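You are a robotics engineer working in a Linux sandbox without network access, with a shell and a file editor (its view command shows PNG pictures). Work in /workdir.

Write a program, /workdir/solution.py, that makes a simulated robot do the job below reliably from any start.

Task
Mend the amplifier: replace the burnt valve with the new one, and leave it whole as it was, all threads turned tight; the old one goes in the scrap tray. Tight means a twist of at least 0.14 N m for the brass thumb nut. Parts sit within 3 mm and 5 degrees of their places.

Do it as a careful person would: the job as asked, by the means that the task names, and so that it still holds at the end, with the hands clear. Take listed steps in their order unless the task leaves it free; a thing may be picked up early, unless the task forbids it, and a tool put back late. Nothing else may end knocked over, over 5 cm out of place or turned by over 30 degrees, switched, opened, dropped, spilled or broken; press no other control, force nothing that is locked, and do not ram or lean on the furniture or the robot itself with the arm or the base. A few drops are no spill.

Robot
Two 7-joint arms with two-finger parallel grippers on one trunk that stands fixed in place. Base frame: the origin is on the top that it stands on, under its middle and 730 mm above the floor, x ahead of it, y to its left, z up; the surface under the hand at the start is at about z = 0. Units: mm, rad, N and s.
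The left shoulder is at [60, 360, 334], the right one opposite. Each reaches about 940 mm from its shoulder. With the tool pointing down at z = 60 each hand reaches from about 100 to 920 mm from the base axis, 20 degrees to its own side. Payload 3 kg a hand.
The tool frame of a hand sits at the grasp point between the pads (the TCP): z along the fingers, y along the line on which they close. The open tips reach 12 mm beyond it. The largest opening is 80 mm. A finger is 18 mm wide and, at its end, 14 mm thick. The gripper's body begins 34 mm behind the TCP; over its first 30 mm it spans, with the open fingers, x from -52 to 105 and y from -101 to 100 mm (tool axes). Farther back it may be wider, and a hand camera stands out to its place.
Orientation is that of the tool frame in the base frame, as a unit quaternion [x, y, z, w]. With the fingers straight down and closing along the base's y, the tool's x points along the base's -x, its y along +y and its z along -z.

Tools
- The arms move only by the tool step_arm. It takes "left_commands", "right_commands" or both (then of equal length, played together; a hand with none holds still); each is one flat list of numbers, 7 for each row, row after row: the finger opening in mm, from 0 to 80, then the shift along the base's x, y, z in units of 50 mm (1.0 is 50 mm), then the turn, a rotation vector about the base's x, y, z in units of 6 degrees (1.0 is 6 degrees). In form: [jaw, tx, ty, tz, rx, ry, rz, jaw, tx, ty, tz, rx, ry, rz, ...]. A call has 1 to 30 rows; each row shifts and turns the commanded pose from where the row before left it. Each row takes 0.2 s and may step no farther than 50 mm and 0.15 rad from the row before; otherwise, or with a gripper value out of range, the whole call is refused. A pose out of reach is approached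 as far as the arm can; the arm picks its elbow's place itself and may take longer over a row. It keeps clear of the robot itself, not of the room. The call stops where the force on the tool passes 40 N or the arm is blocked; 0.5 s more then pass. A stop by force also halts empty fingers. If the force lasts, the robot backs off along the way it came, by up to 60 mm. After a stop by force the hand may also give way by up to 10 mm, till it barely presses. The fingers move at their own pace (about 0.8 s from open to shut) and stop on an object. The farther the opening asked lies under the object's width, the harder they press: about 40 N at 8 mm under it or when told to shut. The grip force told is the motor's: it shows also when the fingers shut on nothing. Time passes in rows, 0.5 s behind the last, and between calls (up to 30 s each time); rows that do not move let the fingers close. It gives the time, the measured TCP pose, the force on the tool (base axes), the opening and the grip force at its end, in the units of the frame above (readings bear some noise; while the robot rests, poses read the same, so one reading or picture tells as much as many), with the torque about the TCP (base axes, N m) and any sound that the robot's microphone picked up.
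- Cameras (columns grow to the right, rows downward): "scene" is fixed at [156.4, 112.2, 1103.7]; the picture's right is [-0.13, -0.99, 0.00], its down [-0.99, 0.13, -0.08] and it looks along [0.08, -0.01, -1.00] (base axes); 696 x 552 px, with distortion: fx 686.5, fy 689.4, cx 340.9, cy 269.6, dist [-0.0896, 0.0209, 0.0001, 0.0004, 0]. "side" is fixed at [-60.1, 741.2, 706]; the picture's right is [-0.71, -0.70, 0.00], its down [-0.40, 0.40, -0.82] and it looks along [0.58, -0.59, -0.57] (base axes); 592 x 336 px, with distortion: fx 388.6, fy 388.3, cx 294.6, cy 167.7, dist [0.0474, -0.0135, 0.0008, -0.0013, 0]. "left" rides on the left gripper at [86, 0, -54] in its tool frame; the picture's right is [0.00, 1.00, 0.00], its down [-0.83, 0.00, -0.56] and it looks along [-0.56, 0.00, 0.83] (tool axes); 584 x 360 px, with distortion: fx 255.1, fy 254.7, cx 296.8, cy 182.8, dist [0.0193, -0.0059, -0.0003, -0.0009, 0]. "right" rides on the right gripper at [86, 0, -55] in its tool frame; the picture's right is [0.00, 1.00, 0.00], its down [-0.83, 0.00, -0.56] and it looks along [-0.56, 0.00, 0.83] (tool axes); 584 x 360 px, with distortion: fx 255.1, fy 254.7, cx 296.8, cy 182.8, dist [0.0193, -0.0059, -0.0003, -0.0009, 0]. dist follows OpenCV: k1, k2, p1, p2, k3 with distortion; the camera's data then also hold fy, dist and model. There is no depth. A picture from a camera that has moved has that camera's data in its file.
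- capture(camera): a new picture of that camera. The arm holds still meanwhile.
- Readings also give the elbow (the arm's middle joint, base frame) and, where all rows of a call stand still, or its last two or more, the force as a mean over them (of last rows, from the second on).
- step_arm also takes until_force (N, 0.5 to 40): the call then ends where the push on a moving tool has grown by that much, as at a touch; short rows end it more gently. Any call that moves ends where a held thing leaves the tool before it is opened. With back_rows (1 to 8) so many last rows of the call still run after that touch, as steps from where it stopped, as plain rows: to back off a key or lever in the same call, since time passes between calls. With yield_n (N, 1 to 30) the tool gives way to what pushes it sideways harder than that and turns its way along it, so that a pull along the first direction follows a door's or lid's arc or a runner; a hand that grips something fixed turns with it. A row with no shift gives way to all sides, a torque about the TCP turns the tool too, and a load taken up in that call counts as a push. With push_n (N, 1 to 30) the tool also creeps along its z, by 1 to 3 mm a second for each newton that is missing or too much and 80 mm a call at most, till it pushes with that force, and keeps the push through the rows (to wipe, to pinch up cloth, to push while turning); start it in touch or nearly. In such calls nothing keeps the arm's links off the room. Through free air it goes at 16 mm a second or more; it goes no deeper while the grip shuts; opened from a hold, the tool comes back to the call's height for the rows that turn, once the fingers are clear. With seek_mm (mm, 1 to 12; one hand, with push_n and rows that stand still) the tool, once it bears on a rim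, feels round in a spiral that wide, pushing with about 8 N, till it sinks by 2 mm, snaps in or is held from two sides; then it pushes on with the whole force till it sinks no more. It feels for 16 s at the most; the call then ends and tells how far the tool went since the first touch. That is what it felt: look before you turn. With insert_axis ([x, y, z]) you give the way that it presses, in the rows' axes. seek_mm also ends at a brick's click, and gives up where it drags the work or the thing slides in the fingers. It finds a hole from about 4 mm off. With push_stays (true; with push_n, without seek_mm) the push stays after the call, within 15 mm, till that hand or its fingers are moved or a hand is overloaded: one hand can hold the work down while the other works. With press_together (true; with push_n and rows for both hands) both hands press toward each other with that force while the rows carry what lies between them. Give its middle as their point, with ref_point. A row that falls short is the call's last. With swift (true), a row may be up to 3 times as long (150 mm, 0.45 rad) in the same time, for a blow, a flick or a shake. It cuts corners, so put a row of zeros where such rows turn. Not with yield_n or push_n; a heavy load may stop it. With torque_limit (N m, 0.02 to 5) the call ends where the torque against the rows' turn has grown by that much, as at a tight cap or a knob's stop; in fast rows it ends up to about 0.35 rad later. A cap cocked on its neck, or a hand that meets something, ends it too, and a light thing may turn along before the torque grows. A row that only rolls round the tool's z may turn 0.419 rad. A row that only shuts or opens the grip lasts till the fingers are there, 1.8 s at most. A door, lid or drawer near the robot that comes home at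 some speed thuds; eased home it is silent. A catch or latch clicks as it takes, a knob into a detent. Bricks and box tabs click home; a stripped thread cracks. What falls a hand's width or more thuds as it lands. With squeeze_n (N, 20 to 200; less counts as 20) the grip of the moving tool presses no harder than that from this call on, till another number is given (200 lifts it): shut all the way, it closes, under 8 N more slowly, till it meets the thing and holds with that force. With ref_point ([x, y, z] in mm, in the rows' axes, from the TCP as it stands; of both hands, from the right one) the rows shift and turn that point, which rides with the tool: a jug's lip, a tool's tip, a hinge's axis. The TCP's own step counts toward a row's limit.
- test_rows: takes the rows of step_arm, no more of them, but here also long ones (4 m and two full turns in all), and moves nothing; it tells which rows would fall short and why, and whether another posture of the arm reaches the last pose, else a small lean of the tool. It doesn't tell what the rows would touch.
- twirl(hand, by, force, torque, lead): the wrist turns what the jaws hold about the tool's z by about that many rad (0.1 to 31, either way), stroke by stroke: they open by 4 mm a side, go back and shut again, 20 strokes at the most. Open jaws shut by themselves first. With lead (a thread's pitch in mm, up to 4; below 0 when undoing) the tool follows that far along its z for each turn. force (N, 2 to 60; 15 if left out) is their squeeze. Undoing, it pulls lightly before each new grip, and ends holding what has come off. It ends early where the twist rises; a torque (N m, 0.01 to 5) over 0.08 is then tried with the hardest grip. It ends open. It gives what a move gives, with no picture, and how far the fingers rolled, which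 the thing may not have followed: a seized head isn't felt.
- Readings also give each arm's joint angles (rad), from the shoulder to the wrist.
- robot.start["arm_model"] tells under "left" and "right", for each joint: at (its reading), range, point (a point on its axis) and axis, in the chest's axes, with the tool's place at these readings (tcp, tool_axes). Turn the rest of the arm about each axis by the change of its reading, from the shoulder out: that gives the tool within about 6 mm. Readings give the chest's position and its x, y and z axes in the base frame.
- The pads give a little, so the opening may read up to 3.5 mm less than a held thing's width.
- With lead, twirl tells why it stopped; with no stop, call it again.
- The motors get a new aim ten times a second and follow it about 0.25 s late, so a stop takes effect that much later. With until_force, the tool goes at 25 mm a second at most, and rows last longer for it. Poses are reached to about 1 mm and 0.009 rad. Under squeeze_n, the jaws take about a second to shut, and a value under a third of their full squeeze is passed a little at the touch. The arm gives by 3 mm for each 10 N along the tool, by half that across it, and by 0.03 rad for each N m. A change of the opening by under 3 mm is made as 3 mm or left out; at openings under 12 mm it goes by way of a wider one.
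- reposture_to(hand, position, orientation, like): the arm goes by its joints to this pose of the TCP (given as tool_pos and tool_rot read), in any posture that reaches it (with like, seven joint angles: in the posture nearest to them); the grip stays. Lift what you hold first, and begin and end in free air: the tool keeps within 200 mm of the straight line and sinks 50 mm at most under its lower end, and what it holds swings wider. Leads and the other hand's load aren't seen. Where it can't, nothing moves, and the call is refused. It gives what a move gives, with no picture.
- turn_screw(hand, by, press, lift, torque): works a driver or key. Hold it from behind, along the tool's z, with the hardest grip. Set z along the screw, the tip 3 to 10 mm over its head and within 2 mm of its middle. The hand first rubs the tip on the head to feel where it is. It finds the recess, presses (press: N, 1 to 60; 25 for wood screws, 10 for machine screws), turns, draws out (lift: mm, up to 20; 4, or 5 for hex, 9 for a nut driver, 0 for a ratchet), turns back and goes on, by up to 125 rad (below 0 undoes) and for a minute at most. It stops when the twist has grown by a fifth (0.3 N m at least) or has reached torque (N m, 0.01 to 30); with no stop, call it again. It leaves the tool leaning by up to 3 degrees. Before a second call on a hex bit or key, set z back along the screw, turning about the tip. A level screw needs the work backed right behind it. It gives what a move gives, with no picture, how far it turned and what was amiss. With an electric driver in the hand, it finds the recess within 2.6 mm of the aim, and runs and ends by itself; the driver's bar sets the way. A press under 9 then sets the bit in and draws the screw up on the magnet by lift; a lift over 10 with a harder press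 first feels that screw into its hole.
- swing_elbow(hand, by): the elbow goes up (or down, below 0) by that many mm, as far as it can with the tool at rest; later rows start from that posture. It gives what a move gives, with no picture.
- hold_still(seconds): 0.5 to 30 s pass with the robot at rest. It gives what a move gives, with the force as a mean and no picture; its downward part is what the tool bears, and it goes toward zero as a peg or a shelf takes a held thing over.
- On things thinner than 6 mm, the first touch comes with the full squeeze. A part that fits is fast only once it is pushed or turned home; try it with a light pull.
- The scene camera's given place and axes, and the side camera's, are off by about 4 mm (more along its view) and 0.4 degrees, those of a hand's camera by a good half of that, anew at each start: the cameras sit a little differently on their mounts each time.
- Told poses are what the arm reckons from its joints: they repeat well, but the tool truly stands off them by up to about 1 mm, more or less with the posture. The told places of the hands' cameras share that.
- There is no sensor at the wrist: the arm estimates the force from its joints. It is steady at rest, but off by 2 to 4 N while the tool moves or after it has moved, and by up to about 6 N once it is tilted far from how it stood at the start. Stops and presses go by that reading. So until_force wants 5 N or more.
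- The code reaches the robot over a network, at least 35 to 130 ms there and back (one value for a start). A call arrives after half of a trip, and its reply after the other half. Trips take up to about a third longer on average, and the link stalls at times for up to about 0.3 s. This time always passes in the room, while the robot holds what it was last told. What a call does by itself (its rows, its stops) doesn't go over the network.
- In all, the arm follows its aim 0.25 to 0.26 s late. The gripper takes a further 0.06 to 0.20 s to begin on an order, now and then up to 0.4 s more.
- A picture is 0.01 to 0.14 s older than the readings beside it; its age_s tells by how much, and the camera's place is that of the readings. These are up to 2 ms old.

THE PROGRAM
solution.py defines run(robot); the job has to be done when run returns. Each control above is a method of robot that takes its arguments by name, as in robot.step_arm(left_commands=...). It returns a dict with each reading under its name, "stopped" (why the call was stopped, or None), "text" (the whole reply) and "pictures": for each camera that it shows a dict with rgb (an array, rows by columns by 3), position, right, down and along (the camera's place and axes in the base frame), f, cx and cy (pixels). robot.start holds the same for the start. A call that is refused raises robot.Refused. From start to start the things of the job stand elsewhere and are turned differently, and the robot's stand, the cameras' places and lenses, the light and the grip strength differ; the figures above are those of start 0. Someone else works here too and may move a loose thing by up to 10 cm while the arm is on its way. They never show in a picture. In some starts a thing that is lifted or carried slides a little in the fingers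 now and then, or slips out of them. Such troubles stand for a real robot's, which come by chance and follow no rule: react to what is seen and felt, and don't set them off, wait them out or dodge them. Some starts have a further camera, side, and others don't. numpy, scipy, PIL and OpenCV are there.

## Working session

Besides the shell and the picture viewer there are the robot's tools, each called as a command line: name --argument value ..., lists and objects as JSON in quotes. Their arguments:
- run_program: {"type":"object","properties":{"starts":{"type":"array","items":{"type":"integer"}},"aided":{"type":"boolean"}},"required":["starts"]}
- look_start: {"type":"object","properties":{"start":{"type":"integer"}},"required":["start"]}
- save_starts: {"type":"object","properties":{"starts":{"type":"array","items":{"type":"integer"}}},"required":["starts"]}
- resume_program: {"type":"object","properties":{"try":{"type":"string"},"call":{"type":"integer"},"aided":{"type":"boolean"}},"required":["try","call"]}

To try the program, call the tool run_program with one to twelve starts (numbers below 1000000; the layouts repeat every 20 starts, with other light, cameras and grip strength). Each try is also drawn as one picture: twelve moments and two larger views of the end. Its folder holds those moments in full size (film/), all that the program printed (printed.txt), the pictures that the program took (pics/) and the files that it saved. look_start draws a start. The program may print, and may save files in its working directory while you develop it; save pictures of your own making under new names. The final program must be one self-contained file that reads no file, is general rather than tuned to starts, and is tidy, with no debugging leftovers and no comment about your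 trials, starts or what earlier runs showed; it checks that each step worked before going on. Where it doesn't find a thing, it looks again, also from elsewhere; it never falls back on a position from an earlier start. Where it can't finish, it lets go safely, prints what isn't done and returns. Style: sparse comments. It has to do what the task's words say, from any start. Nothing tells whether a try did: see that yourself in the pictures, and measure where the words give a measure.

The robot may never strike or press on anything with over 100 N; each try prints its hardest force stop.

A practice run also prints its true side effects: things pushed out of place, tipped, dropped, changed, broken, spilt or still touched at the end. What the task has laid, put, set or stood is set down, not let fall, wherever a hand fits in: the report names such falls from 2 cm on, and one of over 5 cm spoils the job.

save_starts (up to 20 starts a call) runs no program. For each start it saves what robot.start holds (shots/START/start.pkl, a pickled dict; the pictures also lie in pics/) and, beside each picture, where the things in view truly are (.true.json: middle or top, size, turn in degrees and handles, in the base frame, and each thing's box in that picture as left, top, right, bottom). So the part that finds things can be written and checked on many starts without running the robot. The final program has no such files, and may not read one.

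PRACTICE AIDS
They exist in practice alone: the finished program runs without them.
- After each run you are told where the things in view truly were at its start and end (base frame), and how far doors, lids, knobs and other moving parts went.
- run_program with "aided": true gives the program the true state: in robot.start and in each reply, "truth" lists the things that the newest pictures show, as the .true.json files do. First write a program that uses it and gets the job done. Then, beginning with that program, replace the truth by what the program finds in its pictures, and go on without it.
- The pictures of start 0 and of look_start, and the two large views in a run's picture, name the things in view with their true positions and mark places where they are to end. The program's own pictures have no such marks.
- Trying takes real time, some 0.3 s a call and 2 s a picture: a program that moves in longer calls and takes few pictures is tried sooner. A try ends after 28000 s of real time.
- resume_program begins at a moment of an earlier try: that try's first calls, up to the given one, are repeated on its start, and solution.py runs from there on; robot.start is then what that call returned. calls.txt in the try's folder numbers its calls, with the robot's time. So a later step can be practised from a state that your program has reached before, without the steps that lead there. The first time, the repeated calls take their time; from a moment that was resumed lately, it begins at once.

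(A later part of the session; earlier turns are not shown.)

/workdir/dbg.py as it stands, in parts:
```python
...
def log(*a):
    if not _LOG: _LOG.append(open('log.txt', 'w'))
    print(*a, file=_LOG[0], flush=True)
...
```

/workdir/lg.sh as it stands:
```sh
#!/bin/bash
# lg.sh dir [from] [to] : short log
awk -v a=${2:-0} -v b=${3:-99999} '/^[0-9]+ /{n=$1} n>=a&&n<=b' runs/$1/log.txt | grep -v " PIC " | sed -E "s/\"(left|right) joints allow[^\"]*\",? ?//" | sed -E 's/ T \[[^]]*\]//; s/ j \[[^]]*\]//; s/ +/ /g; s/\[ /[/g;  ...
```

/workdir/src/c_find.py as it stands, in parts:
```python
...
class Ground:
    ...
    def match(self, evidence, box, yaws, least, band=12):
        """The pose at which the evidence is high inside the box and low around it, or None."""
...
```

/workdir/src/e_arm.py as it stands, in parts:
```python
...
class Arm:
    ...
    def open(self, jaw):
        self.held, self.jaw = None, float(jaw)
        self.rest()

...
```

```bash
cd /workdir && for s in 21 39 22 27; do echo == $s; grep -n "TROUBLE" runs/041_start$s/log.txt | cut -c1-200; done; W=220 ./lg.sh 041_start25 0 9999 | grep -n -A70 "plug_valve_in" | head -150
```

```text
== 21
305:!!! TROUBLE ('something was in the way of the fingers',) ['attempt', 'fit_new_valve', 'stand_valve_up', 'grasp_valve', 'approach', 'check']
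336:!!! TROUBLE ('something was in the way of the fingers',) ['attempt', 'fit_new_valve', 'stand_valve_up', 'grasp_valve', 'approach', 'check']
367:!!! TROUBLE ('something was in the way of the fingers',) ['attempt', 'fit_new_valve', 'stand_valve_up', 'grasp_valve', 'approach', 'check']
398:!!! TROUBLE ('something was in the way of the fingers',) ['attempt', 'fit_new_valve', 'stand_valve_up', 'grasp_valve', 'approach', 'check']
429:!!! TROUBLE ('something was in the way of the fingers',) ['attempt', 'fit_new_valve', 'stand_valve_up', 'grasp_valve', 'approach', 'check']
== 39
156:!!! TROUBLE ('a part slipped out of the hand',) ['attempt', 'take_off_nut', 'lay_nut_down']
345:!!! TROUBLE ('something was in the way of the fingers',) ['attempt', 'fit_new_valve', 'stand_valve_up', 'grasp_valve', 'approach', 'check']
376:!!! TROUBLE ('something was in the way of the fingers',) ['attempt', 'fit_new_valve', 'stand_valve_up', 'grasp_valve', 'approach', 'check']
407:!!! TROUBLE ('something was in the way of the fingers',) ['attempt', 'fit_new_valve', 'stand_valve_up', 'grasp_valve', 'approach', 'check']
438:!!! TROUBLE ('something was in the way of the fingers',) ['attempt', 'fit_new_valve', 'stand_valve_up', 'grasp_valve', 'approach', 'check']
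469:!!! TROUBLE ('something was in the way of the fingers',) ['attempt', 'fit_new_valve', 'stand_valve_up', 'grasp_valve', 'approach', 'check']
== 22
90:!!! TROUBLE ('a part slipped out of the hand',) ['attempt', 'take_off_nut', 'lay_nut_down']
310:!!! TROUBLE ('something was in the way of the fingers',) ['attempt', 'fit_new_valve', 'stand_valve_up', 'grasp_valve', 'approach', 'check']
341:!!! TROUBLE ('something was in the way of the fingers',) ['attempt', 'fit_new_valve', 'stand_valve_up', 'grasp_valve', 'approach', 'check']
372:!!! TROUBLE ('something was in the way of the fingers',) ['attempt', 'fit_new_valve', 'stand_valve_up', 'grasp_valve', 'approach', 'check']
403:!!! TROUBLE ('something was in the way of the fingers',) ['attempt', 'fit_new_valve', 'stand_valve_up', 'grasp_valve', 'approach', 'check']
434:!!! TROUBLE ('something was in the way of the fingers',) ['attempt', 'fit_new_valve', 'stand_valve_up', 'grasp_valve', 'approach', 'check']
== 27
287:!!! TROUBLE ("the new valve wasn't found",) ['attempt', 'fit_new_valve', 'stand_valve_up', 'grasp_valve', 'need']
376:!!! TROUBLE ("the new valve's stripe wasn't found",) ['attempt', 'fit_new_valve', 'plug_valve_in', 'look_for_stripe']
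440:!!! TROUBLE ('something was in the way of the fingers',) ['attempt', 'fit_new_valve', 'stand_valve_up', 'grasp_valve', 'approach', 'check']
471:!!! TROUBLE ('something was in the way of the fingers',) ['attempt', 'fit_new_valve', 'stand_valve_up', 'grasp_valve', 'approach', 'check']
502:!!! TROUBLE ('something was in the way of the fingers',) ['attempt', 'fit_new_valve', 'stand_valve_up', 'grasp_valve', 'approach', 'check']
360:304 445.2 l plug_valve_in/travel/fly at [427.8 324.9 114.7] F [0.7 -0.7 0.8] op 43.8 0.0 
361:305 447.2 l fit_new_valve/plug_valve_in/approach {'until_force': 9} at [427.9 324.8 79.3] F [-1.1 0.6 1.2] op 43.8 0.0 
362:306 448.4 l plug_valve_in/take/grip {'squeeze_n': 45} at [427.8 324.8 79.1] F [-1.2 0.5 1.4] op 26.4 40.3 
363:307 449.8 l attempt/fit_new_valve/plug_valve_in at [427.8 324.9 104.1] F [-0.6 0. 0.4] op 26.4 40.4 
364:308 451.1 l plug_valve_in/travel/fly at [427.4 325. 214.9] F [-0.6 -0.9 -1.8] op 26.4 40.2 
365:309 453.9 l plug_valve_in/travel/fly at [353.1 129.9 214.8] F [-1. 0.9 1.2] op 26.4 40.2 
366:310 454.7 l plug_valve_in/travel/fly at [353. 131. 190.1] F [-1.2 1.3 1.9] op 26.4 39.8 
367- TRUTH [('new valve', [353.0, 131.0, 163.0], -89.0, 0)]
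368- = find_socket [353.35 130.73 64.] <- ['[352.69 129.99 64.]']
369- = find_base [352.76 130.7 137.56] <- ['[353. 131. 137.1]', '[0. 0. 1.]']
370- = find_stripe 175.9 <- ['[352.76 130.7 137.56]']
371:312 455.6 l fit_new_valve/plug_valve_in/fly at [354. 130.9 165.6] F [0.1 0.9 0.9] op 26.4 39.5 
372:313 456.4 l plug_valve_in/g/touch at [352.9 131.2 154.] F [-1.5 0. 1.6] op 26.4 40.0 
373:314 458.5 l plug_valve_in/g/touch {'until_force': 5.5} at [353.1 131.3 126.4] F [-0.4 0.1 1.9] op 26.4 39.9 ['stop 8 : the force on the tool changed by as much as was asked; the commanded pose now li']
374:315 459.2 l plug_valve_in/g/touch at [353.3 131.1 125.5] F [-2.1 -0.7 2.1] op 26.4 39.9 
375:316 460.4 l plug_valve_in/g/touch {'until_force': 5.5} at [353.6 130.6 122.5] F [1.5 -1.3 0.5] op 26.4 39.6 ['stop 3 : the force on the tool changed by as much as was asked; the commanded pose now li']
376:317 461.1 l plug_valve_in/g/touch at [353.7 130.4 122.2] F [0.2 -0.2 4.6] op 26.4 39.7 
377:318 461.9 l plug_valve_in/g/touch at [353.6 130.5 122.2] F [0.9 -0.8 -0.5] op 26.4 40.1 
378- = touch 122.2 <- []
379:319 463.8 l fit_new_valve/plug_valve_in/press_home {'push_n': 25} at [356.3 128.9 117.4] F [-2.9 -0.3 24.6] op 26.4 40.2 
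380:320 464.5 l fit_new_valve/plug_valve_in/press_home at [355.8 129.1 117.8] F [0.2 -0.1 15.7] op 26.4 40.2 
381-321 472.7 l press_home/g/seek {'push_n': 25, 'seek_mm': 4, 'insert_axis': [0, 0, -1]} at [355.8 133.5 118.6] F [-2.3 -0.9 5.] op 26.4 40.4 ['the left tool went since the first touch: [0.0, 4.3, 0.8]', 'stop 3 : it sank a
382- = seek 118.6 <- []
383:322 474.3 l attempt/fit_new_valve/plug_valve_in at [355.6 133.6 138.] F [-0.8 -0.3 0.2] op 26.4 39.8 
384:323 475.3 l fit_new_valve/plug_valve_in/fly at [352. 129.8 190.] F [-1.5 -0.3 1.] op 26.4 39.5 
385- TRUTH [('new valve', [351.0, 129.0, 164.0], -87.0, 4)]
386- = find_socket [353.36 130.85 64.] <- ['[352.69 129.99 64.]']
387- = find_base [351.02 128.55 137.06] <- ['[352. 129.8 137.]', '[0. 0. 1.]']
388- = find_stripe 185.61 <- ['[351.02 128.55 137.06]']
389:325 476.2 l fit_new_valve/plug_valve_in/fly at [354.3 132.4 163.4] F [0. 0.5 1.] op 26.4 39.7 
390:326 476.9 l plug_valve_in/g/touch at [354.5 131.7 154.2] F [0.1 0.3 0.2] op 26.4 40.1 
391:327 479.0 l plug_valve_in/g/touch {'until_force': 5.5} at [355.1 131. 127.] F [0.2 -0.1 1.2] op 26.4 40.6 ['stop 8 : the force on the tool changed by as much as was asked; the commanded pose now li']
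392:328 479.9 l plug_valve_in/g/touch at [355.1 132.3 126.2] F [2.3 1.5 1.5] op 26.4 39.0 
393:329 480.9 l plug_valve_in/g/touch {'until_force': 5.5} at [354.5 132.3 126.2] F [0.8 0.6 2.2] op 26.4 39.9 ['stop 2 : the force on the tool changed by as much as was asked; the commanded pose now li']
394:330 481.6 l plug_valve_in/g/touch at [355.2 132.3 126.] F [2.4 1.9 2.3] op 26.4 39.8 
395:331 482.4 l plug_valve_in/g/touch at [354.7 132.3 126.5] F [2.6 1.8 2.2] op 26.4 39.9 
396- = touch 126.5 <- []
397:332 484.2 l fit_new_valve/plug_valve_in/press_home {'push_n': 25} at [356.1 131.3 117.2] F [2. 6.2 22.5] op 26.4 39.8 
398:333 484.9 l fit_new_valve/plug_valve_in/press_home at [356. 131.6 117.7] F [3.7 3.6 19.9] op 26.4 40.2 
399-334 501.7 l press_home/g/seek {'push_n': 25, 'seek_mm': 4, 'insert_axis': [0, 0, -1]} at [354.7 135.3 119.] F [-8. 0.1 10.2] op 26.4 40.0 ['the left tool went since the first touch: [-1.3, 3.5, 1.5]']
400- = seek 119.0 <- []
401:335 503.2 l attempt/fit_new_valve/plug_valve_in at [356.2 135. 136.5] F [0.2 2.3 -0.3] op 26.4 39.6 
402:336 504.2 l fit_new_valve/plug_valve_in/fly at [354. 129. 187.8] F [0.3 -0.3 0.1] op 26.4 39.6 
403- TRUTH [('new valve', [353.0, 127.0, 162.0], -87.0, 5)]
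404- = find_socket [353.21 130.43 64.] <- ['[352.69 129.99 64.]']
405- = find_base [352.74 127.57 137.49] <- ['[354. 129. 134.8]', '[0. 0. 1.]']
406- = find_stripe 184.17 <- ['[352.74 127.57 137.49]']
407:338 505.2 l fit_new_valve/plug_valve_in/fly at [355.6 131.3 163.8] F [-0.1 1. 0.1] op 26.4 39.6 
408:339 505.9 l plug_valve_in/g/touch at [355.6 132.1 153.8] F [-0.7 -0.8 0.1] op 26.4 39.8 
409:340 508.1 l plug_valve_in/g/touch {'until_force': 5.5} at [356. 131. 126.7] F [-0.5 0. 2.1] op 26.4 39.8 ['stop 8 : the force on the tool changed by as much as was asked; the commanded pose now li']
410:341 508.8 l plug_valve_in/g/touch at [356.2 132.1 126.7] F [-0.1 -0.5 3.9] op 26.4 39.8 
411:342 509.6 l plug_valve_in/g/touch at [356.2 132.1 126.7] F [-0.5 0.1 1.8] op 26.4 39.8 
412- = touch 126.7 <- []
413:343 511.4 l fit_new_valve/plug_valve_in/press_home {'push_n': 25} at [357.4 130.7 126.6] F [-1. 2. 23.] op 26.4 39.7 
414:344 512.1 l fit_new_valve/plug_valve_in/press_home at [357.2 130. 126.4] F [2.3 0.4 16.5] op 26.5 39.8 
415-345 520.6 l press_home/g/seek {'push_n': 25, 'seek_mm': 4, 'insert_axis': [0, 0, -1]} at [358. 132.3 119.1] F [-0.2 1. 4.1] op 26.4 39.7 ['the left tool went since the first touch: [0.6, 2.2, -7.3]', 'stop 3 : it sank an
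416- = seek 119.1 <- []
417:346 522.2 l attempt/fit_new_valve/plug_valve_in at [358.8 132.3 139.1] F [-0.7 1.1 -0.1] op 26.4 40.4 
418:347 523.1 l fit_new_valve/plug_valve_in/fly at [352.3 129.7 189.6] F [1.3 1.8 0.1] op 26.4 40.4 
419:!!! TROUBLE ("the new valve doesn't go into its socket",) ['attempt', 'fit_new_valve', 'plug_valve_in']
420-348 523.9 l stand_in_block/travel/fly at [352.6 129.8 214.8] F [-0.3 0.1 -0.2] op 26.4 39.9 
421-349 526.7 l stand_in_block/travel/fly at [427.8 324.8 214.5] F [-0.8 0.7 0.5] op 26.4 40.2 
422-350 528.0 l stand_in_block/travel/fly at [427.3 324.6 124.7] F [0. 1.3 0.6] op 26.4 39.8 
423-351 528.8 l stand_in_block/g/touch at [427.4 324.7 124.6] F [0.2 1.3 0.6] op 26.4 39.9 
424-352 531.8 l stand_in_block/g/touch {'until_force': 5.5} at [427.9 324.3 78.5] F [-0.7 1.6 2.1] op 26.4 39.6 ['stop 11 : the force on the tool changed by as much as was asked; the commanded pose now l']
425- = touch 78.5 <- []
426-353 548.9 l stand_in_block/g/seek {'push_n': 5, 'seek_mm': 4, 'insert_axis': [0, 0, -1]} at [429. 324.7 78.3] F [-2.3 -0.2 7.] op 26.4 40.0 ['the left tool went since the first touch: [1.1, 0.5, -0.1]']
427- = seek 78.3 <- []
428-354 550.3 l recover/stand_in_block/open at [428.8 324.8 78.2] F [-0.2 -0.6 1.5] op 44.4 0.0 
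429-355 551.3 l attempt/recover/stand_in_block at [428.6 324.5 136.9] F [1.3 0.5 0.9] op 44.4 0.2 
430-356 552.4 l look_at_block/travel/fly at [428.6 324.8 264.4] F [1.3 0.6 1.5] op 44.4 0.1 
431-357 554.0 l look_at_block/travel/fly at [407.5 324.5 264.9] F [0.9 1.2 1.9] op 60.4 0.1 
432-358 555.4 l look_at_block/travel/fly at [407. 324.7 124.1] F [0.1 1.7 2.] op 60.4 0.1 
433- TRUTH [('new valve', [428.0, 324.0, 52.0], -14.0, 0)]
434- = find_base [427.54 324.42 26.] <- ['[427.46 324.69 26.]', '[1. 0. 0.]']
435- = find_stripe None <- ['[427.54 324.42 26.]']
436-360 556.8 l look_down/travel/fly at [406.8 324.2 265.1] F [-1.3 1.6 1.7] op 60.4 0.1 
437-361 558.6 l look_down/travel/fly at [434.1 74.4 336.2] F [-0.4 3. -1.1] op 80.0 0.1 
438- = fit_chassis [352.72 74.09 0.14] <- ['[352.9 73.99 0.22]']
439-363 560.6 l look_at_block/travel/fly at [407.4 325. 265.6] F [0.7 0.8 0.8] op 60.0 0.0 
440-364 562.0 l look_at_block/travel/fly at [407.1 324.4 125.1] F [1. -0.7 2.2] op 60.0 0.1 
441- = find_base [427.22 324.5 26.] <- ['[427.46 324.69 26.]', '[1. 0. 0.]']
442- = find_stripe None <- ['[427.22 324.5 26.]']
443-366 564.7 l look_at_block/travel/fly at [420.6 343.8 124.3] F [1.5 -0.1 0.1] op 60.0 0.1 
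444- = find_base [428.44 324.41 26.] <- ['[427.46 324.69 26.]', '[1. 0. 0.]']
445- = find_stripe None <- ['[428.44 324.41 26.]']
446-368 567.3 l look_at_block/travel/fly at [442.6 338. 124.2] F [-0.1 -0.2 2.] op 60.0 0.0 
447- = find_base [429.58 323.9 26.] <- ['[427.46 324.69 26.]', '[1. 0. 0.]']
448- = find_stripe None <- ['[429.58 323.9 26.]']
449-370 571.0 l look_at_block/travel/fly at [431.9 322.2 124.4] F [-1.3 0.7 0.8] op 60.0 0.0 
450-371 574.4 l look_at_block/travel/fly at [419.6 307.3 124.4] F [-1.7 1.4 1.] op 60.0 0.2 
451- = find_base [427.86 322.91 26.] <- ['[427.46 324.69 26.]', '[1. 0. 0.]']
452- = find_stripe -104.04 <- ['[427.86 322.91 26.]']
453:373 576.2 l plug_valve_in/travel/fly at [426.9 325.4 114.5] F [0.9 -0.2 0.8] op 44.0 0.0 
454:374 578.4 l fit_new_valve/plug_valve_in/approach {'until_force': 9} at [427.4 325.3 78.5] F [-0.3 2.2 2.4] op 44.0 0.0 
455:375 579.9 l plug_valve_in/take/grip {'squeeze_n': 45} at [427.3 325.3 78.4] F [-0.7 2.2 2.] op 26.4 39.9 
456:376 581.2 l attempt/fit_new_valve/plug_valve_in at [426.7 324.4 103.5] F [0.1 0.2 0.6] op 26.4 40.3 
457:377 582.6 l plug_valve_in/travel/fly at [426.3 324.8 214.2] F [-0.9 -0.2 -0.4] op 26.4 39.6 
458:378 585.4 l plug_valve_in/travel/fly at [351.9 130. 214.3] F [0.4 1.2 -0.8] op 26.4 40.0 
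459:379 586.1 l plug_valve_in/travel/fly at [352.2 129.9 189.4] F [-0.2 -0.3 1.1] op 26.4 40.0 
460- TRUTH [('new valve', [352.0, 130.0, 163.0], -84.0, 0)]
461- = find_socket [353.5 130.94 64.] <- ['[352.59 130.09 64.]']
462- = find_base [351.95 129.6 138.57] <- ['[352.2 129.9 136.4]', '[0. 0. 1.]']
463- = find_stripe 177.25 <- ['[351.95 129.6 138.57]']
464:381 587.0 l fit_new_valve/plug_valve_in/fly at [353.4 131.1 164.6] F [1.1 -0.6 1.4] op 26.5 40.7 
465:382 587.9 l plug_valve_in/g/touch at [353.2 131.6 154.2] F [-0.4 -0.7 0.2] op 26.5 39.9 
466:383 590.1 l plug_valve_in/g/touch {'until_force': 5.5} at [354.2 130.9 127.] F [-0.1 -0.6 2.5] op 26.5 40.4 ['stop 8 : the force on the tool changed by as much as was asked; the commanded pose now li']
467:384 590.8 l plug_valve_in/g/touch at [354.4 130.8 127.] F [-0.3 -0.3 5.2] op 26.5 39.4 
468:385 591.6 l plug_valve_in/g/touch at [353.9 131.6 126.9] F [-0.3 0. 1.5] op 26.5 40.0 
469- = touch 126.9 <- []
470:386 593.4 l fit_new_valve/plug_valve_in/press_home {'push_n': 25} at [354.8 129.9 117.4] F [-3.1 -0.4 22.9] op 26.5 39.9 
471:387 594.1 l fit_new_valve/plug_valve_in/press_home at [354.7 130.2 117.5] F [-1. -2.1 15.1] op 26.5 39.9 
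472-388 600.1 l press_home/g/seek {'push_n': 25, 'seek_mm': 4, 'insert_axis': [0, 0, -1]} at [353.7 127.3 117.6] F [0.3 2.4 1.9] op 26.6 40.0 ['the left tool went since the first touch: [-1.2, -2.6, 0.2]', 'stop 3 : it sank 
473- = seek 117.6 <- []
474:389 601.7 l attempt/fit_new_valve/plug_valve_in at [353.4 127.2 137.5] F [-0.1 0.5 0.] op 26.6 39.8 
475:390 602.6 l fit_new_valve/plug_valve_in/fly at [352.3 129.8 189.5] F [0.2 -0.2 0.4] op 26.6 40.1 
476- TRUTH [('new valve', [352.0, 131.0, 164.0], -83.0, 4)]
477- = find_socket [353.36 131.08 64.] <- ['[352.59 130.09 64.]']
478- = find_base [353.51 131.43 134.96] <- ['[352.3 129.8 136.5]', '[0. 0. 1.]']
479- = find_stripe 187.4 <- ['[353.51 131.43 134.96]']
480:392 603.5 l fit_new_valve/plug_valve_in/fly at [351.7 129.5 165.1] F [-1. 0.5 0.8] op 26.6 39.9 
481:393 604.3 l plug_valve_in/g/touch at [351.7 129.2 154.3] F [0.8 -0.5 0.4] op 26.6 39.9 
482:394 606.5 l plug_valve_in/g/touch {'until_force': 5.5} at [352.4 130. 126.3] F [-1.3 1.5 0.7] op 26.6 39.2 ['stop 8 : the force on the tool changed by as much as was asked; the commanded pose now li']
483:395 607.3 l plug_valve_in/g/touch at [352.6 129.7 126.3] F [-1.7 1.6 3.8] op 26.6 40.2 
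484:396 608.0 l plug_valve_in/g/touch at [351.9 129.7 126.3] F [-1. 1.2 0.3] op 26.6 40.3 
485- = touch 126.3 <- []
486:397 609.8 l fit_new_valve/plug_valve_in/press_home {'push_n': 25} at [354.3 127.5 125.8] F [-0.6 -0.3 24.5] op 26.6 40.1 
487:398 610.6 l fit_new_valve/plug_valve_in/press_home at [353.8 127.9 125.7] F [1.7 -1.7 16.6] op 26.6 40.2 
488-399 627.3 l press_home/g/seek {'push_n': 25, 'seek_mm': 4, 'insert_axis': [0, 0, -1]} at [355.4 122.7 121.9] F [3.2 -3.8 8.6] op 26.6 39.7 ['the left tool went since the first touch: [1.4, -5.1, -4.0]']
489- = seek 121.9 <- []
490:400 628.9 l attempt/fit_new_valve/plug_valve_in at [352.8 125.6 138.6] F [1.6 0.4 0.1] op 26.6 40.1 
491:401 629.9 l fit_new_valve/plug_valve_in/fly at [349.9 132.9 186.9] F [0.3 1.1 2.3] op 26.6 40.0 
492- TRUTH [('new valve', [349.0, 135.0, 162.0], -89.0, 7)]
493- = find_socket [353.47 130.76 64.] <- ['[352.59 130.09 64.]']
494- = find_base [351.85 134.9 130.25] <- ['[349.9 132.9 133.9]', '[0. 0. 1.]']
495- = find_stripe 184.13 <- ['[351.85 134.9 130.25]']
496:403 630.8 l fit_new_valve/plug_valve_in/fly at [349.9 130.6 162.3] F [-0.6 0.6 2.8] op 26.6 39.9 
497:404 631.5 l plug_valve_in/g/touch at [349.8 130.7 152.5] F [-0.2 0.3 1.5] op 26.6 40.1 
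498:405 633.6 l plug_valve_in/g/touch {'until_force': 5.5} at [350.4 130.8 125.8] F [1.2 1.4 3.1] op 26.6 39.7 ['stop 8 : the force on the tool changed by as much as was asked; the commanded pose now li']
499:406 634.4 l plug_valve_in/g/touch at [350.5 130.8 125.8] F [0.5 1.8 5.4] op 26.6 39.7 
500:407 635.2 l plug_valve_in/g/touch at [349.9 130.7 125.8] F [2.7 1.6 3.6] op 26.6 39.7 
501- = touch 125.8 <- []
502:408 637.0 l fit_new_valve/plug_valve_in/press_home {'push_n': 25} at [352.3 128.7 125.1] F [1.4 0.9 23.] op 26.6 40.1 
503:409 637.7 l fit_new_valve/plug_valve_in/press_home at [351.8 129.5 124.9] F [2. -2.1 13.8] op 26.6 40.1 
504-410 654.5 l press_home/g/seek {'push_n': 25, 'seek_mm': 4, 'insert_axis': [0, 0, -1]} at [352.1 131. 125.3] F [-2.1 0.1 9.3] op 26.6 40.4 ['the left tool went since the first touch: [0.3, 1.0, 0.3]']
505- = seek 125.3 <- []
506:411 656.2 l attempt/fit_new_valve/plug_valve_in at [351.8 130.4 143.] F [-0.3 -1.4 0.7] op 26.6 40.1 
507:412 657.2 l fit_new_valve/plug_valve_in/fly at [351.5 130.1 187.] F [1. 0.5 1.2] op 26.6 39.7 
508:!!! TROUBLE ("the new valve doesn't go into its socket",) ['attempt', 'fit_new_valve', 'plug_valve_in']
509-413 658.0 l stand_in_block/travel/fly at [352.8 130.2 213.9] F [0.1 -1. 0.7] op 26.6 40.2 
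```

```bash
cd /workdir && for r in 041_start24 041_start25 041_start26 041_start28 041_start32 041_start33 041_start36 041_start37 037_start1 037_start2 037_start6 037_start8 037_start10; do echo == $r; W=230 ./lg.sh $r 0 9999 | grep -E "put_on_shield/(g/touch|press_home)|press_home/g/seek|plug_valve_in/press_home" | grep -E "press_home|until" | sed -E 's/(attempt|fit_new_valve)\///; s/: the force on the tool.*//' | cut -c1-170 | tail -8; done
```

```text
== 041_start24
269 415.6 l plug_valve_in/press_home {'push_n': 25} at [354.1 131.2 114.] F [-4.5 5.8 26.4] op 26.7 41.1 ['heard: snap']
289 449.2 r put_on_shield/g/touch {'until_force': 5.5} at [352.2 131.1 121.7] F [-0.5 -1.5 -1.7] op 39.3 27.6 ['heard: snap', 'stop 21 
290 451.1 r put_on_shield/press_home {'push_n': 16} at [352.3 131.2 121.6] F [-4. -8.7 16.8] op 39.3 27.6 
== 041_start25
398 610.6 l plug_valve_in/press_home at [353.8 127.9 125.7] F [1.7 -1.7 16.6] op 26.6 40.2 
399 627.3 l press_home/g/seek {'push_n': 25, 'seek_mm': 4, 'insert_axis': [0, 0, -1]} at [355.4 122.7 121.9] F [3.2 -3.8 8.6] op 26.6 39.7 ['the left tool went since the 
408 637.0 l plug_valve_in/press_home {'push_n': 25} at [352.3 128.7 125.1] F [1.4 0.9 23.] op 26.6 40.1 
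409 637.7 l plug_valve_in/press_home at [351.8 129.5 124.9] F [2. -2.1 13.8] op 26.6 40.1 
410 654.5 l press_home/g/seek {'push_n': 25, 'seek_mm': 4, 'insert_axis': [0, 0, -1]} at [352.1 131. 125.3] F [-2.1 0.1 9.3] op 26.6 40.4 ['the left tool went since the f
450 728.8 l plug_valve_in/press_home {'push_n': 25} at [354.4 129.8 114.3] F [1.3 0.2 13.2] op 26.1 39.8 ['heard: snap']
469 759.1 r put_on_shield/g/touch {'until_force': 5.5} at [352.3 130.1 121.7] F [-2.1 0.6 -0.4] op 39.4 28.0 ['heard: snap', 'stop 21 
470 760.9 r put_on_shield/press_home {'push_n': 16} at [352.4 130.2 121.6] F [-7.1 -7. 16.] op 39.4 27.4 
== 041_start26
281 420.6 l plug_valve_in/press_home {'push_n': 25} at [353.7 80.6 114.4] F [-6.9 4. 23.] op 26.6 45.9 ['heard: snap']
302 455.7 r put_on_shield/g/touch {'until_force': 5.5} at [352.3 79.7 122.2] F [2.8 -0.5 -0.6] op 39.5 27.2 ['heard: snap', 'stop 21 
303 457.5 r put_on_shield/press_home {'push_n': 16} at [352.4 79.8 122.2] F [-0.3 -4.8 16.2] op 39.5 27.2 
== 041_start28
271 399.7 l plug_valve_in/press_home {'push_n': 25} at [353.2 81.2 113.6] F [-4.5 1.4 23.6] op 26.7 40.0 ['heard: snap']
291 431.9 r put_on_shield/g/touch {'until_force': 5.5} at [352.6 79.4 122.2] F [0.7 -1. -2.2] op 39.3 27.3 ['heard: snap', 'stop 21 
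292 433.7 r put_on_shield/press_home {'push_n': 16} at [352.7 79.5 122.1] F [-2.1 -7.6 14.5] op 39.3 27.3 
== 041_start32
281 448.0 l plug_valve_in/press_home {'push_n': 25} at [353.9 131.2 114.] F [0.8 0.3 12.8] op 26.6 46.2 ['heard: snap']
301 483.3 r put_on_shield/g/touch {'until_force': 5.5} at [352.2 130.5 123.4] F [0.2 0.3 1.1] op 39.2 26.9 ['stop 21 
302 485.2 r put_on_shield/press_home {'push_n': 16} at [352.4 131.2 122.3] F [0. -2. 15.4] op 39.2 27.4 ['heard: snap']
== 041_start33
293 426.5 l plug_valve_in/press_home {'push_n': 25} at [354.2 129.2 113.1] F [-4. 2.7 23.] op 26.4 43.7 ['heard: snap']
313 461.2 r put_on_shield/g/touch {'until_force': 5.5} at [352.8 128.9 122.3] F [2.2 -1.9 -0.8] op 39.4 29.3 ['heard: snap', 'stop 21 
314 462.9 r put_on_shield/press_home {'push_n': 16} at [352.8 128.9 122.3] F [-1.9 -7.9 16.9] op 39.4 29.3 
== 041_start36
266 424.3 l plug_valve_in/press_home {'push_n': 25} at [353.1 130.5 113.8] F [-5.9 7.6 27.7] op 26.7 44.4 ['heard: snap']
286 460.6 r put_on_shield/g/touch {'until_force': 5.5} at [352.7 128.8 121.8] F [1.3 1.4 -2.5] op 39.4 26.9 ['heard: snap', 'stop 21 
287 462.4 r put_on_shield/press_home {'push_n': 16} at [352.7 128.8 121.8] F [-1.2 -3.6 15.7] op 39.4 26.2 
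== 041_start37
283 421.6 l plug_valve_in/press_home {'push_n': 25} at [353.9 181.2 113.2] F [-7.2 1. 24.6] op 26.7 44.3 ['heard: snap']
304 458.0 r put_on_shield/g/touch {'until_force': 5.5} at [352.1 182.2 122.1] F [1.4 4. -2.4] op 39.3 26.5 ['heard: snap', 'stop 21 
305 459.8 r put_on_shield/press_home {'push_n': 16} at [352.2 182.3 122.1] F [-2.5 -2.6 15.6] op 39.3 26.2 
== 037_start1
== 037_start2
323 467.8 l plug_valve_in/press_home {'push_n': 25} at [354. 131.7 114.3] F [-5.2 0.3 20.6] op 26.8 37.7 ['heard: snap']
344 503.2 r put_on_shield/g/touch {'until_force': 5.5} at [352.7 132.1 121.9] F [-0.4 0. -0.6] op 39.2 29.9 ['heard: snap', 'stop 21 
345 505.0 r put_on_shield/press_home {'push_n': 16} at [352.7 132.2 121.8] F [-3. -3.6 15.] op 39.2 29.8 
346 505.8 r put_on_shield/press_home at [352.7 132.2 121.8] F [-3.5 -4.1 9.5] op 39.2 29.8 
347 512.0 r press_home/g/seek {'push_n': 16, 'seek_mm': 4, 'insert_axis': [0, 0, -1]} at [352.7 132.2 121.8] F [-0.8 -2.3 1.8] op 39.2 29.8 ['the right tool went since th
349 514.4 r put_on_shield/g/touch {'until_force': 5.5} at [353. 132.1 122.9] F [-0.7 -0.3 1.6] op 39.2 29.7 ['stop 4 
350 516.2 r put_on_shield/press_home {'push_n': 16} at [352.6 132.5 122.] F [-3.6 -6.3 15.1] op 39.2 30.0 ['heard: snap']
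== 037_start6
294 437.6 r put_on_shield/g/touch {'until_force': 5.5} at [352. 79.7 121.8] F [2.3 0.3 -1.1] op 39.5 25.1 ['heard: snap', 'stop 4 
295 439.3 r put_on_shield/press_home {'push_n': 16} at [352. 79.8 121.7] F [-1.1 -3.2 14.7] op 39.5 24.7 
296 440.1 r put_on_shield/press_home at [352. 79.9 121.7] F [-0.1 -3.3 8.9] op 39.5 24.1 
297 456.9 r press_home/g/seek {'push_n': 16, 'seek_mm': 4, 'insert_axis': [0, 0, -1]} at [351.7 79.5 121.3] F [5.4 6.3 7.3] op 39.5 24.7 ['the right tool went since the f
320 493.0 r put_on_shield/g/touch {'until_force': 5.5} at [351.3 79.2 128.7] F [3.7 -1.1 2.3] op 39.5 24.5 ['stop 20 
323 496.4 r put_on_shield/press_home {'push_n': 16} at [351.6 78.9 128.7] F [-0.5 -6.3 16.5] op 39.5 24.3 
324 497.1 r put_on_shield/press_home at [351.8 79.1 128.8] F [2.5 -2.1 6.9] op 39.5 24.5 
325 501.1 r press_home/g/seek {'push_n': 16, 'seek_mm': 4, 'insert_axis': [0, 0, -1]} at [351.6 81. 121.9] F [3.1 3.1 1.] op 39.5 24.8 ['the right tool went since the fir
== 037_start8
305 433.4 l plug_valve_in/press_home {'push_n': 25} at [353.4 81. 114.2] F [-3.6 4.2 27.] op 26.6 42.9 ['heard: snap']
324 465.6 r put_on_shield/g/touch {'until_force': 5.5} at [351.9 83.5 128.4] F [-0.7 -0.2 -0.7] op 39.2 26.0 ['stop 20 
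327 468.9 r put_on_shield/press_home {'push_n': 16} at [352.2 82.1 122.3] F [-3.8 -12. 19.2] op 39.2 25.2 ['heard: snap']
== 037_start10
331 498.8 r put_on_shield/g/touch {'until_force': 5.5} at [352. 130.6 121.8] F [-0.5 1.6 -2.2] op 39.4 30.4 ['heard: snap', 'stop 4 
332 500.6 r put_on_shield/press_home {'push_n': 16} at [352. 130.8 121.7] F [-3.8 -5.8 15.3] op 39.4 29.7 
333 501.4 r put_on_shield/press_home at [352. 130.8 121.7] F [-2.3 -2.9 8.3] op 39.4 30.1 
334 506.1 r press_home/g/seek {'push_n': 16, 'seek_mm': 4, 'insert_axis': [0, 0, -1]} at [352. 130.8 121.7] F [-0.6 -0.2 1.7] op 39.4 30.0 ['the right tool went since the
357 541.7 r put_on_shield/g/touch {'until_force': 5.5} at [351.6 130.3 128.7] F [-1.8 -1.5 0.6] op 39.4 29.5 ['stop 21 
360 545.0 r put_on_shield/press_home {'push_n': 16} at [351.7 130.6 128.6] F [-4.3 -6.6 15.] op 39.4 30.5 
361 545.8 r put_on_shield/press_home at [351.9 130.6 125.2] F [-1.3 1.6 0.1] op 39.4 30.5 
362 552.6 r press_home/g/seek {'push_n': 16, 'seek_mm': 4, 'insert_axis': [0, 0, -1]} at [351.8 131.4 121.4] F [-1.4 -1.2 -0.1] op 39.4 30.3 ['the right tool went since t
```

```bash
cd /workdir && grep -H "slipped out" runs/0*/log.txt | sed -E 's/runs\///; s/\/log.txt//; s/!!! TROUBLE \(.a part slipped out of the hand.,\)//' ; echo; grep -H "left the tool" runs/0*/log.txt | cut -c1-130; ls runs | wc -l
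```

```text
029_start5: ['attempt', 'take_off_nut', 'lay_nut_down']
032_start17: ['attempt', 'put_on_cage']
032_start3: ['attempt', 'recover', 'lay_valve_down', 'fly']
035_start11: ['attempt', 'stand_valve_up']
035_start2: ['attempt', 'take_off_cage', 'set_cage_down']
037_start16: ['attempt', 'fit_new_valve', 'stand_valve_up', 'lay_valve_down', 'fly']
041_start22: ['attempt', 'take_off_nut', 'lay_nut_down']
041_start39: ['attempt', 'take_off_nut', 'lay_nut_down']

runs/029_start5/log.txt:128 188.8 l attempt/take_off_nut/lay_nut_down   at [358.2 -48.   97.6] F [-1.8 -1.7 -1.7] T [ 0.27 -0.21 -
runs/032_start17/log.txt:327 484.7 l attempt/put_on_cage   at [ 243.5 -142.4  161.5] F [ 1.8 -1.9 -0.6] T [ 0.12  0.13 -0.1 ] op 0
runs/032_start3/log.txt:236 342.6 l attempt/stand_valve_up   at [442.9 364.4  86.5] F [ 1.1 -2.1 -0.2] T [ 0.38  0.01 -0.4 ] op 21
runs/035_start11/log.txt:252 339.0 l attempt/stand_valve_up   at [441.7 405.3  75.7] F [ 0.  -4.3  1.9] T [ 0.12  0.12 -0.25] op 1
runs/035_start2/log.txt:149 230.8 l attempt/take_off_cage/set_cage_down   at [353.2  75.2 238.2] F [-0.3  0.4 -1. ] T [ 0.06 -0.15
runs/037_start16/log.txt:240 355.1 l stand_valve_up/lay_valve_down/fly   at [389.3 303.7  68.1] F [-0.3  0.1 -0.7] T [-0.14 -0.07 
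runs/041_start22/log.txt:66 93.1 r attempt/take_off_nut/lay_nut_down   at [386.1 205.  101.6] F [-0.3  1.1  3.1] T [-0.14  0.   -0
runs/041_start39/log.txt:120 181.0 l attempt/take_off_nut/lay_nut_down   at [351.2 -48.7 101.6] F [-3.7 -1.1 -1.1] T [ 0.19 -0.36 
99
```

```bash
cd /workdir && cat > slides.py <<'E'
import re,glob,sys
for f in sorted(glob.glob('runs/%s*/log.txt'%(sys.argv[1] if len(sys.argv)>1 else '0'))):
    prev=None
    for l in open(f):
        m=re.match(r'(\d+) ([\d.]+) ([lr]) (\S*) .*at \[([^\]]*)\].* op ([\d.]+) ([\d.]+)',l)
        if not m: continue
        n,t,s,w,p,op,g=m.groups(); op=float(op); g=float(g); z=float(p.split()[2])
        if prev and prev[0]==s and g>10 and prev[2]>10 and abs(op-prev[1])>=0.25 and 'grip' not in w and 'press' not in w and 'stroke' not in w and 'seek' not in w and 'feel' not in w:
            print(f[5:-8],n,w,'z %.0f->%.0f'%(prev[3],z),'op %.1f->%.1f'%(prev[1],op),'g %.0f->%.0f'%(prev[2],g))
        prev=(s,op,g,z)
E
python slides.py 03; python slides.py 04
```

```text
030_start3 230 attempt/take_off_shield z 122->137 op 39.5->39.2 g 26->25
032_start0 293 lay_valve_down/g/touch z 54->30 op 26.5->26.2 g 28->28
032_start17 327 attempt/put_on_cage z 121->162 op 11.8->0.0 g 46->35
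032_start3 262 stand_valve_up/g/touch z 99->67 op 25.9->25.5 g 28->27
032_start9 65 attempt/take_off_nut/lay_nut_down z 87->102 op 21.3->21.0 g 23->22
035_start11 470 start_nut/g/touch z 97->86 op 21.1->20.8 g 21->21
035_start2 149 attempt/take_off_cage/set_cage_down z 190->238 op 12.0->0.0 g 38->29
035_start4 251 lay_valve_down/g/touch z 63->39 op 24.4->24.1 g 26->27
035_start9 321 attempt/put_on_nut/start_nut z 78->102 op 21.0->20.7 g 23->23
037_start13 119 take_off_nut/g/comes_up z 84->84 op 21.3->21.0 g 24->24
037_start13 120 take_off_nut/g/comes_up z 84->84 op 21.0->21.3 g 24->24
037_start15 65 take_off_nut/g/comes_up z 84->84 op 21.1->20.7 g 21->26
037_start2 211 stand_valve_up/lay_valve_down/fly z 38->110 op 26.4->26.0 g 30->28
037_start2 213 stand_valve_up/lay_valve_down/fly z 110->62 op 26.0->25.2 g 29->26
037_start2 313 attempt/fit_new_valve/plug_valve_in z 79->103 op 26.4->26.8 g 38->38
037_start5 167 attempt/scrap_burnt_valve z 114->135 op 26.7->26.2 g 29->28
037_start8 222 stand_valve_up/lay_valve_down/fly z 30->70 op 26.6->26.3 g 28->26
037_start8 229 lay_valve_down/g/touch z 46->39 op 26.3->25.9 g 26->25
041_start26 321 attempt/put_on_cage/fly z 266->266 op 11.9->11.5 g 46->46
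041_start26 440 start_nut/g/touch z 97->86 op 21.0->20.6 g 22->23
041_start27 245 attempt/fit_new_valve/stand_valve_up z 29->99 op 26.7->26.2 g 26->24
041_start28 333 attempt/put_on_nut/start_nut z 85->85 op 21.0->20.7 g 22->22
041_start36 328 start_nut/g/touch z 97->85 op 21.1->20.8 g 22->26
041_start36 425 start_nut/g/touch z 97->86 op 21.1->20.8 g 26->26
041_start37 276 plug_valve_in/g/touch z 154->125 op 26.7->26.4 g 44->44
```

```bash
cd /workdir && for r in runs/03[5-7]_* runs/041_* runs/042*; do echo -n "$(basename $r): "; awk '/stand_valve_up\/g\/touch|stand_valve_up\/g\/seek/ && !/lay_valve/ {f=1} f && /= (touch|seek)/ {printf "%s %s  ", $2, $3; f=0} END {print ""}' $r/log.txt; done; W=200 ./lg.sh 041_start27 236 262
```

```text
035_start0: touch 64.6  
035_start11: touch 66.0  
035_start18: touch 64.6  
035_start2: 
035_start4: touch 64.5  
035_start5: 
035_start7: touch 64.5  
035_start9: touch 64.4  
036_start3: 
037_start1: 
037_start10: touch 64.1  
037_start12: touch 65.5  
037_start13: touch 65.4  
037_start15: touch 66.6  
037_start16: touch 64.6  
037_start18: touch 64.8  
037_start19: 
037_start2: touch 64.8  
037_start5: 
037_start6: touch 64.6  
037_start8: touch 65.2  
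041_start21: 
041_start22: 
041_start24: touch 65.5  
041_start25: touch 66.8  
041_start26: touch 65.1  
041_start27: touch 67.1  
041_start28: touch 65.8  
041_start32: touch 64.7  
041_start33: touch 64.8  
041_start36: touch 64.9  
041_start37: touch 65.1  
041_start39: 
042_start27: 
 = find_valve [323.3 402.08 293.] <- ['[325.15 397.88 293.5]', '[438. -216. 0.]']
237 337.8 l grasp_valve/travel/fly at [366.3 398. 266.3] F [2.9 0.9 1.] op 79.8 0.0 
238 340.3 l grasp_valve/travel/fly at [327.5 389.8 266.5] F [1.7 -0.6 0.7] op 43.8 0.0 
239 341.7 l grasp_valve/travel/fly at [328.2 390. 129.1] F [1.2 1.6 0.5] op 43.8 0.1 
 = find_valve [323.02 402.96 293.5] <- ['[323.3 402.08 293.]']
241 342.7 l grasp_valve/travel/fly at [328.4 391.4 63.7] F [1.8 0.5 1.8] op 43.8 0.0 
 = find_valve [323.03 403.55 293.] <- ['[323.02 402.96 293.5]']
243 344.8 l stand_valve_up/grasp_valve/approach {'until_force': 9} at [328.3 391.6 28.6] F [3. 1.5 3.] op 43.8 0.0 
244 346.3 l grasp_valve/take/grip {'squeeze_n': 30} at [328.2 391.7 28.6] F [2.3 1.7 2.] op 26.7 26.3 
245 347.9 l attempt/fit_new_valve/stand_valve_up at [327.9 391.8 98.7] F [2.5 0.6 0.5] op 26.2 24.2 
246 350.0 l fit_new_valve/stand_valve_up/fly at [426.7 324.5 124.8] F [0.8 1. 1.2] op 26.2 24.1 
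247 352.5 l fit_new_valve/stand_valve_up/fly at [426.2 328.1 115.6] F [1.6 -1.1 0.7] op 26.2 23.8 
248 353.3 l stand_valve_up/g/touch at [425.7 328.1 98.9] F [-1.2 -1.4 1.2] op 26.2 24.4 
249 355.5 l stand_valve_up/g/touch {'until_force': 5.5} at [426. 327.9 67.] F [0.7 -1.1 0.1] op 26.2 24.0 ['stop 9 : the force on the tool changed by as much as was asked; the commanded pose now li']
250 356.3 l stand_valve_up/g/touch at [426. 327.9 67.] F [-0.1 -1.2 2.5] op 26.2 24.2 
251 357.0 l stand_valve_up/g/touch at [426. 328.1 67.1] F [0.9 -1.2 0.1] op 26.2 23.6 
 = touch 67.1 <- []
252 358.0 l fit_new_valve/stand_valve_up/open at [426. 328.1 67.] F [1. -1.6 -0.5] op 50.2 0.1 
253 358.9 l attempt/fit_new_valve/stand_valve_up at [415.4 363. 100.9] F [-1.2 -0.9 1.1] op 50.2 0.1 
254 360.6 l attempt/fit_new_valve/stand_valve_up at [416.6 363.1 160.9] F [0.5 -0.8 -0.8] op 50.2 0.1 
255 361.7 l look_down/travel/fly at [416.9 363.6 266.1] F [1. -2.2 0.6] op 50.2 0.0 
256 365.3 l look_down/travel/fly at [431.8 75.5 335.8] F [0.4 2.2 0.2] op 80.0 0.1 
 TRUTH [('new valve', [439.0, 262.0, 25.0], -85.0, 92)]
 = fit_chassis [351.66 73.5 -0.43] <- ['[351.23 75.43 -0.09]']
258 367.6 l look_at_block/travel/fly at [407. 323.7 266.1] F [1.3 -0.9 0.7] op 58.9 0.0 
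259 369.0 l look_at_block/travel/fly at [406.9 323.9 123.9] F [0.9 1.3 1.8] op 58.9 0.1 
 = find_base None <- ['[426.63 323.97 26.]', '[1. 0. 0.]']
 = find_stripe None <- ['[426.63 323.97 26.]']
261 371.6 l look_at_block/travel/fly at [420.1 341.9 125.1] F [2. -2.4 0.2] op 58.9 0.1 
 = find_base None <- ['[426.63 323.97 26.]', '[1. 0. 0.]']
 = find_stripe None <- ['[426.63 323.97 26.]']
```

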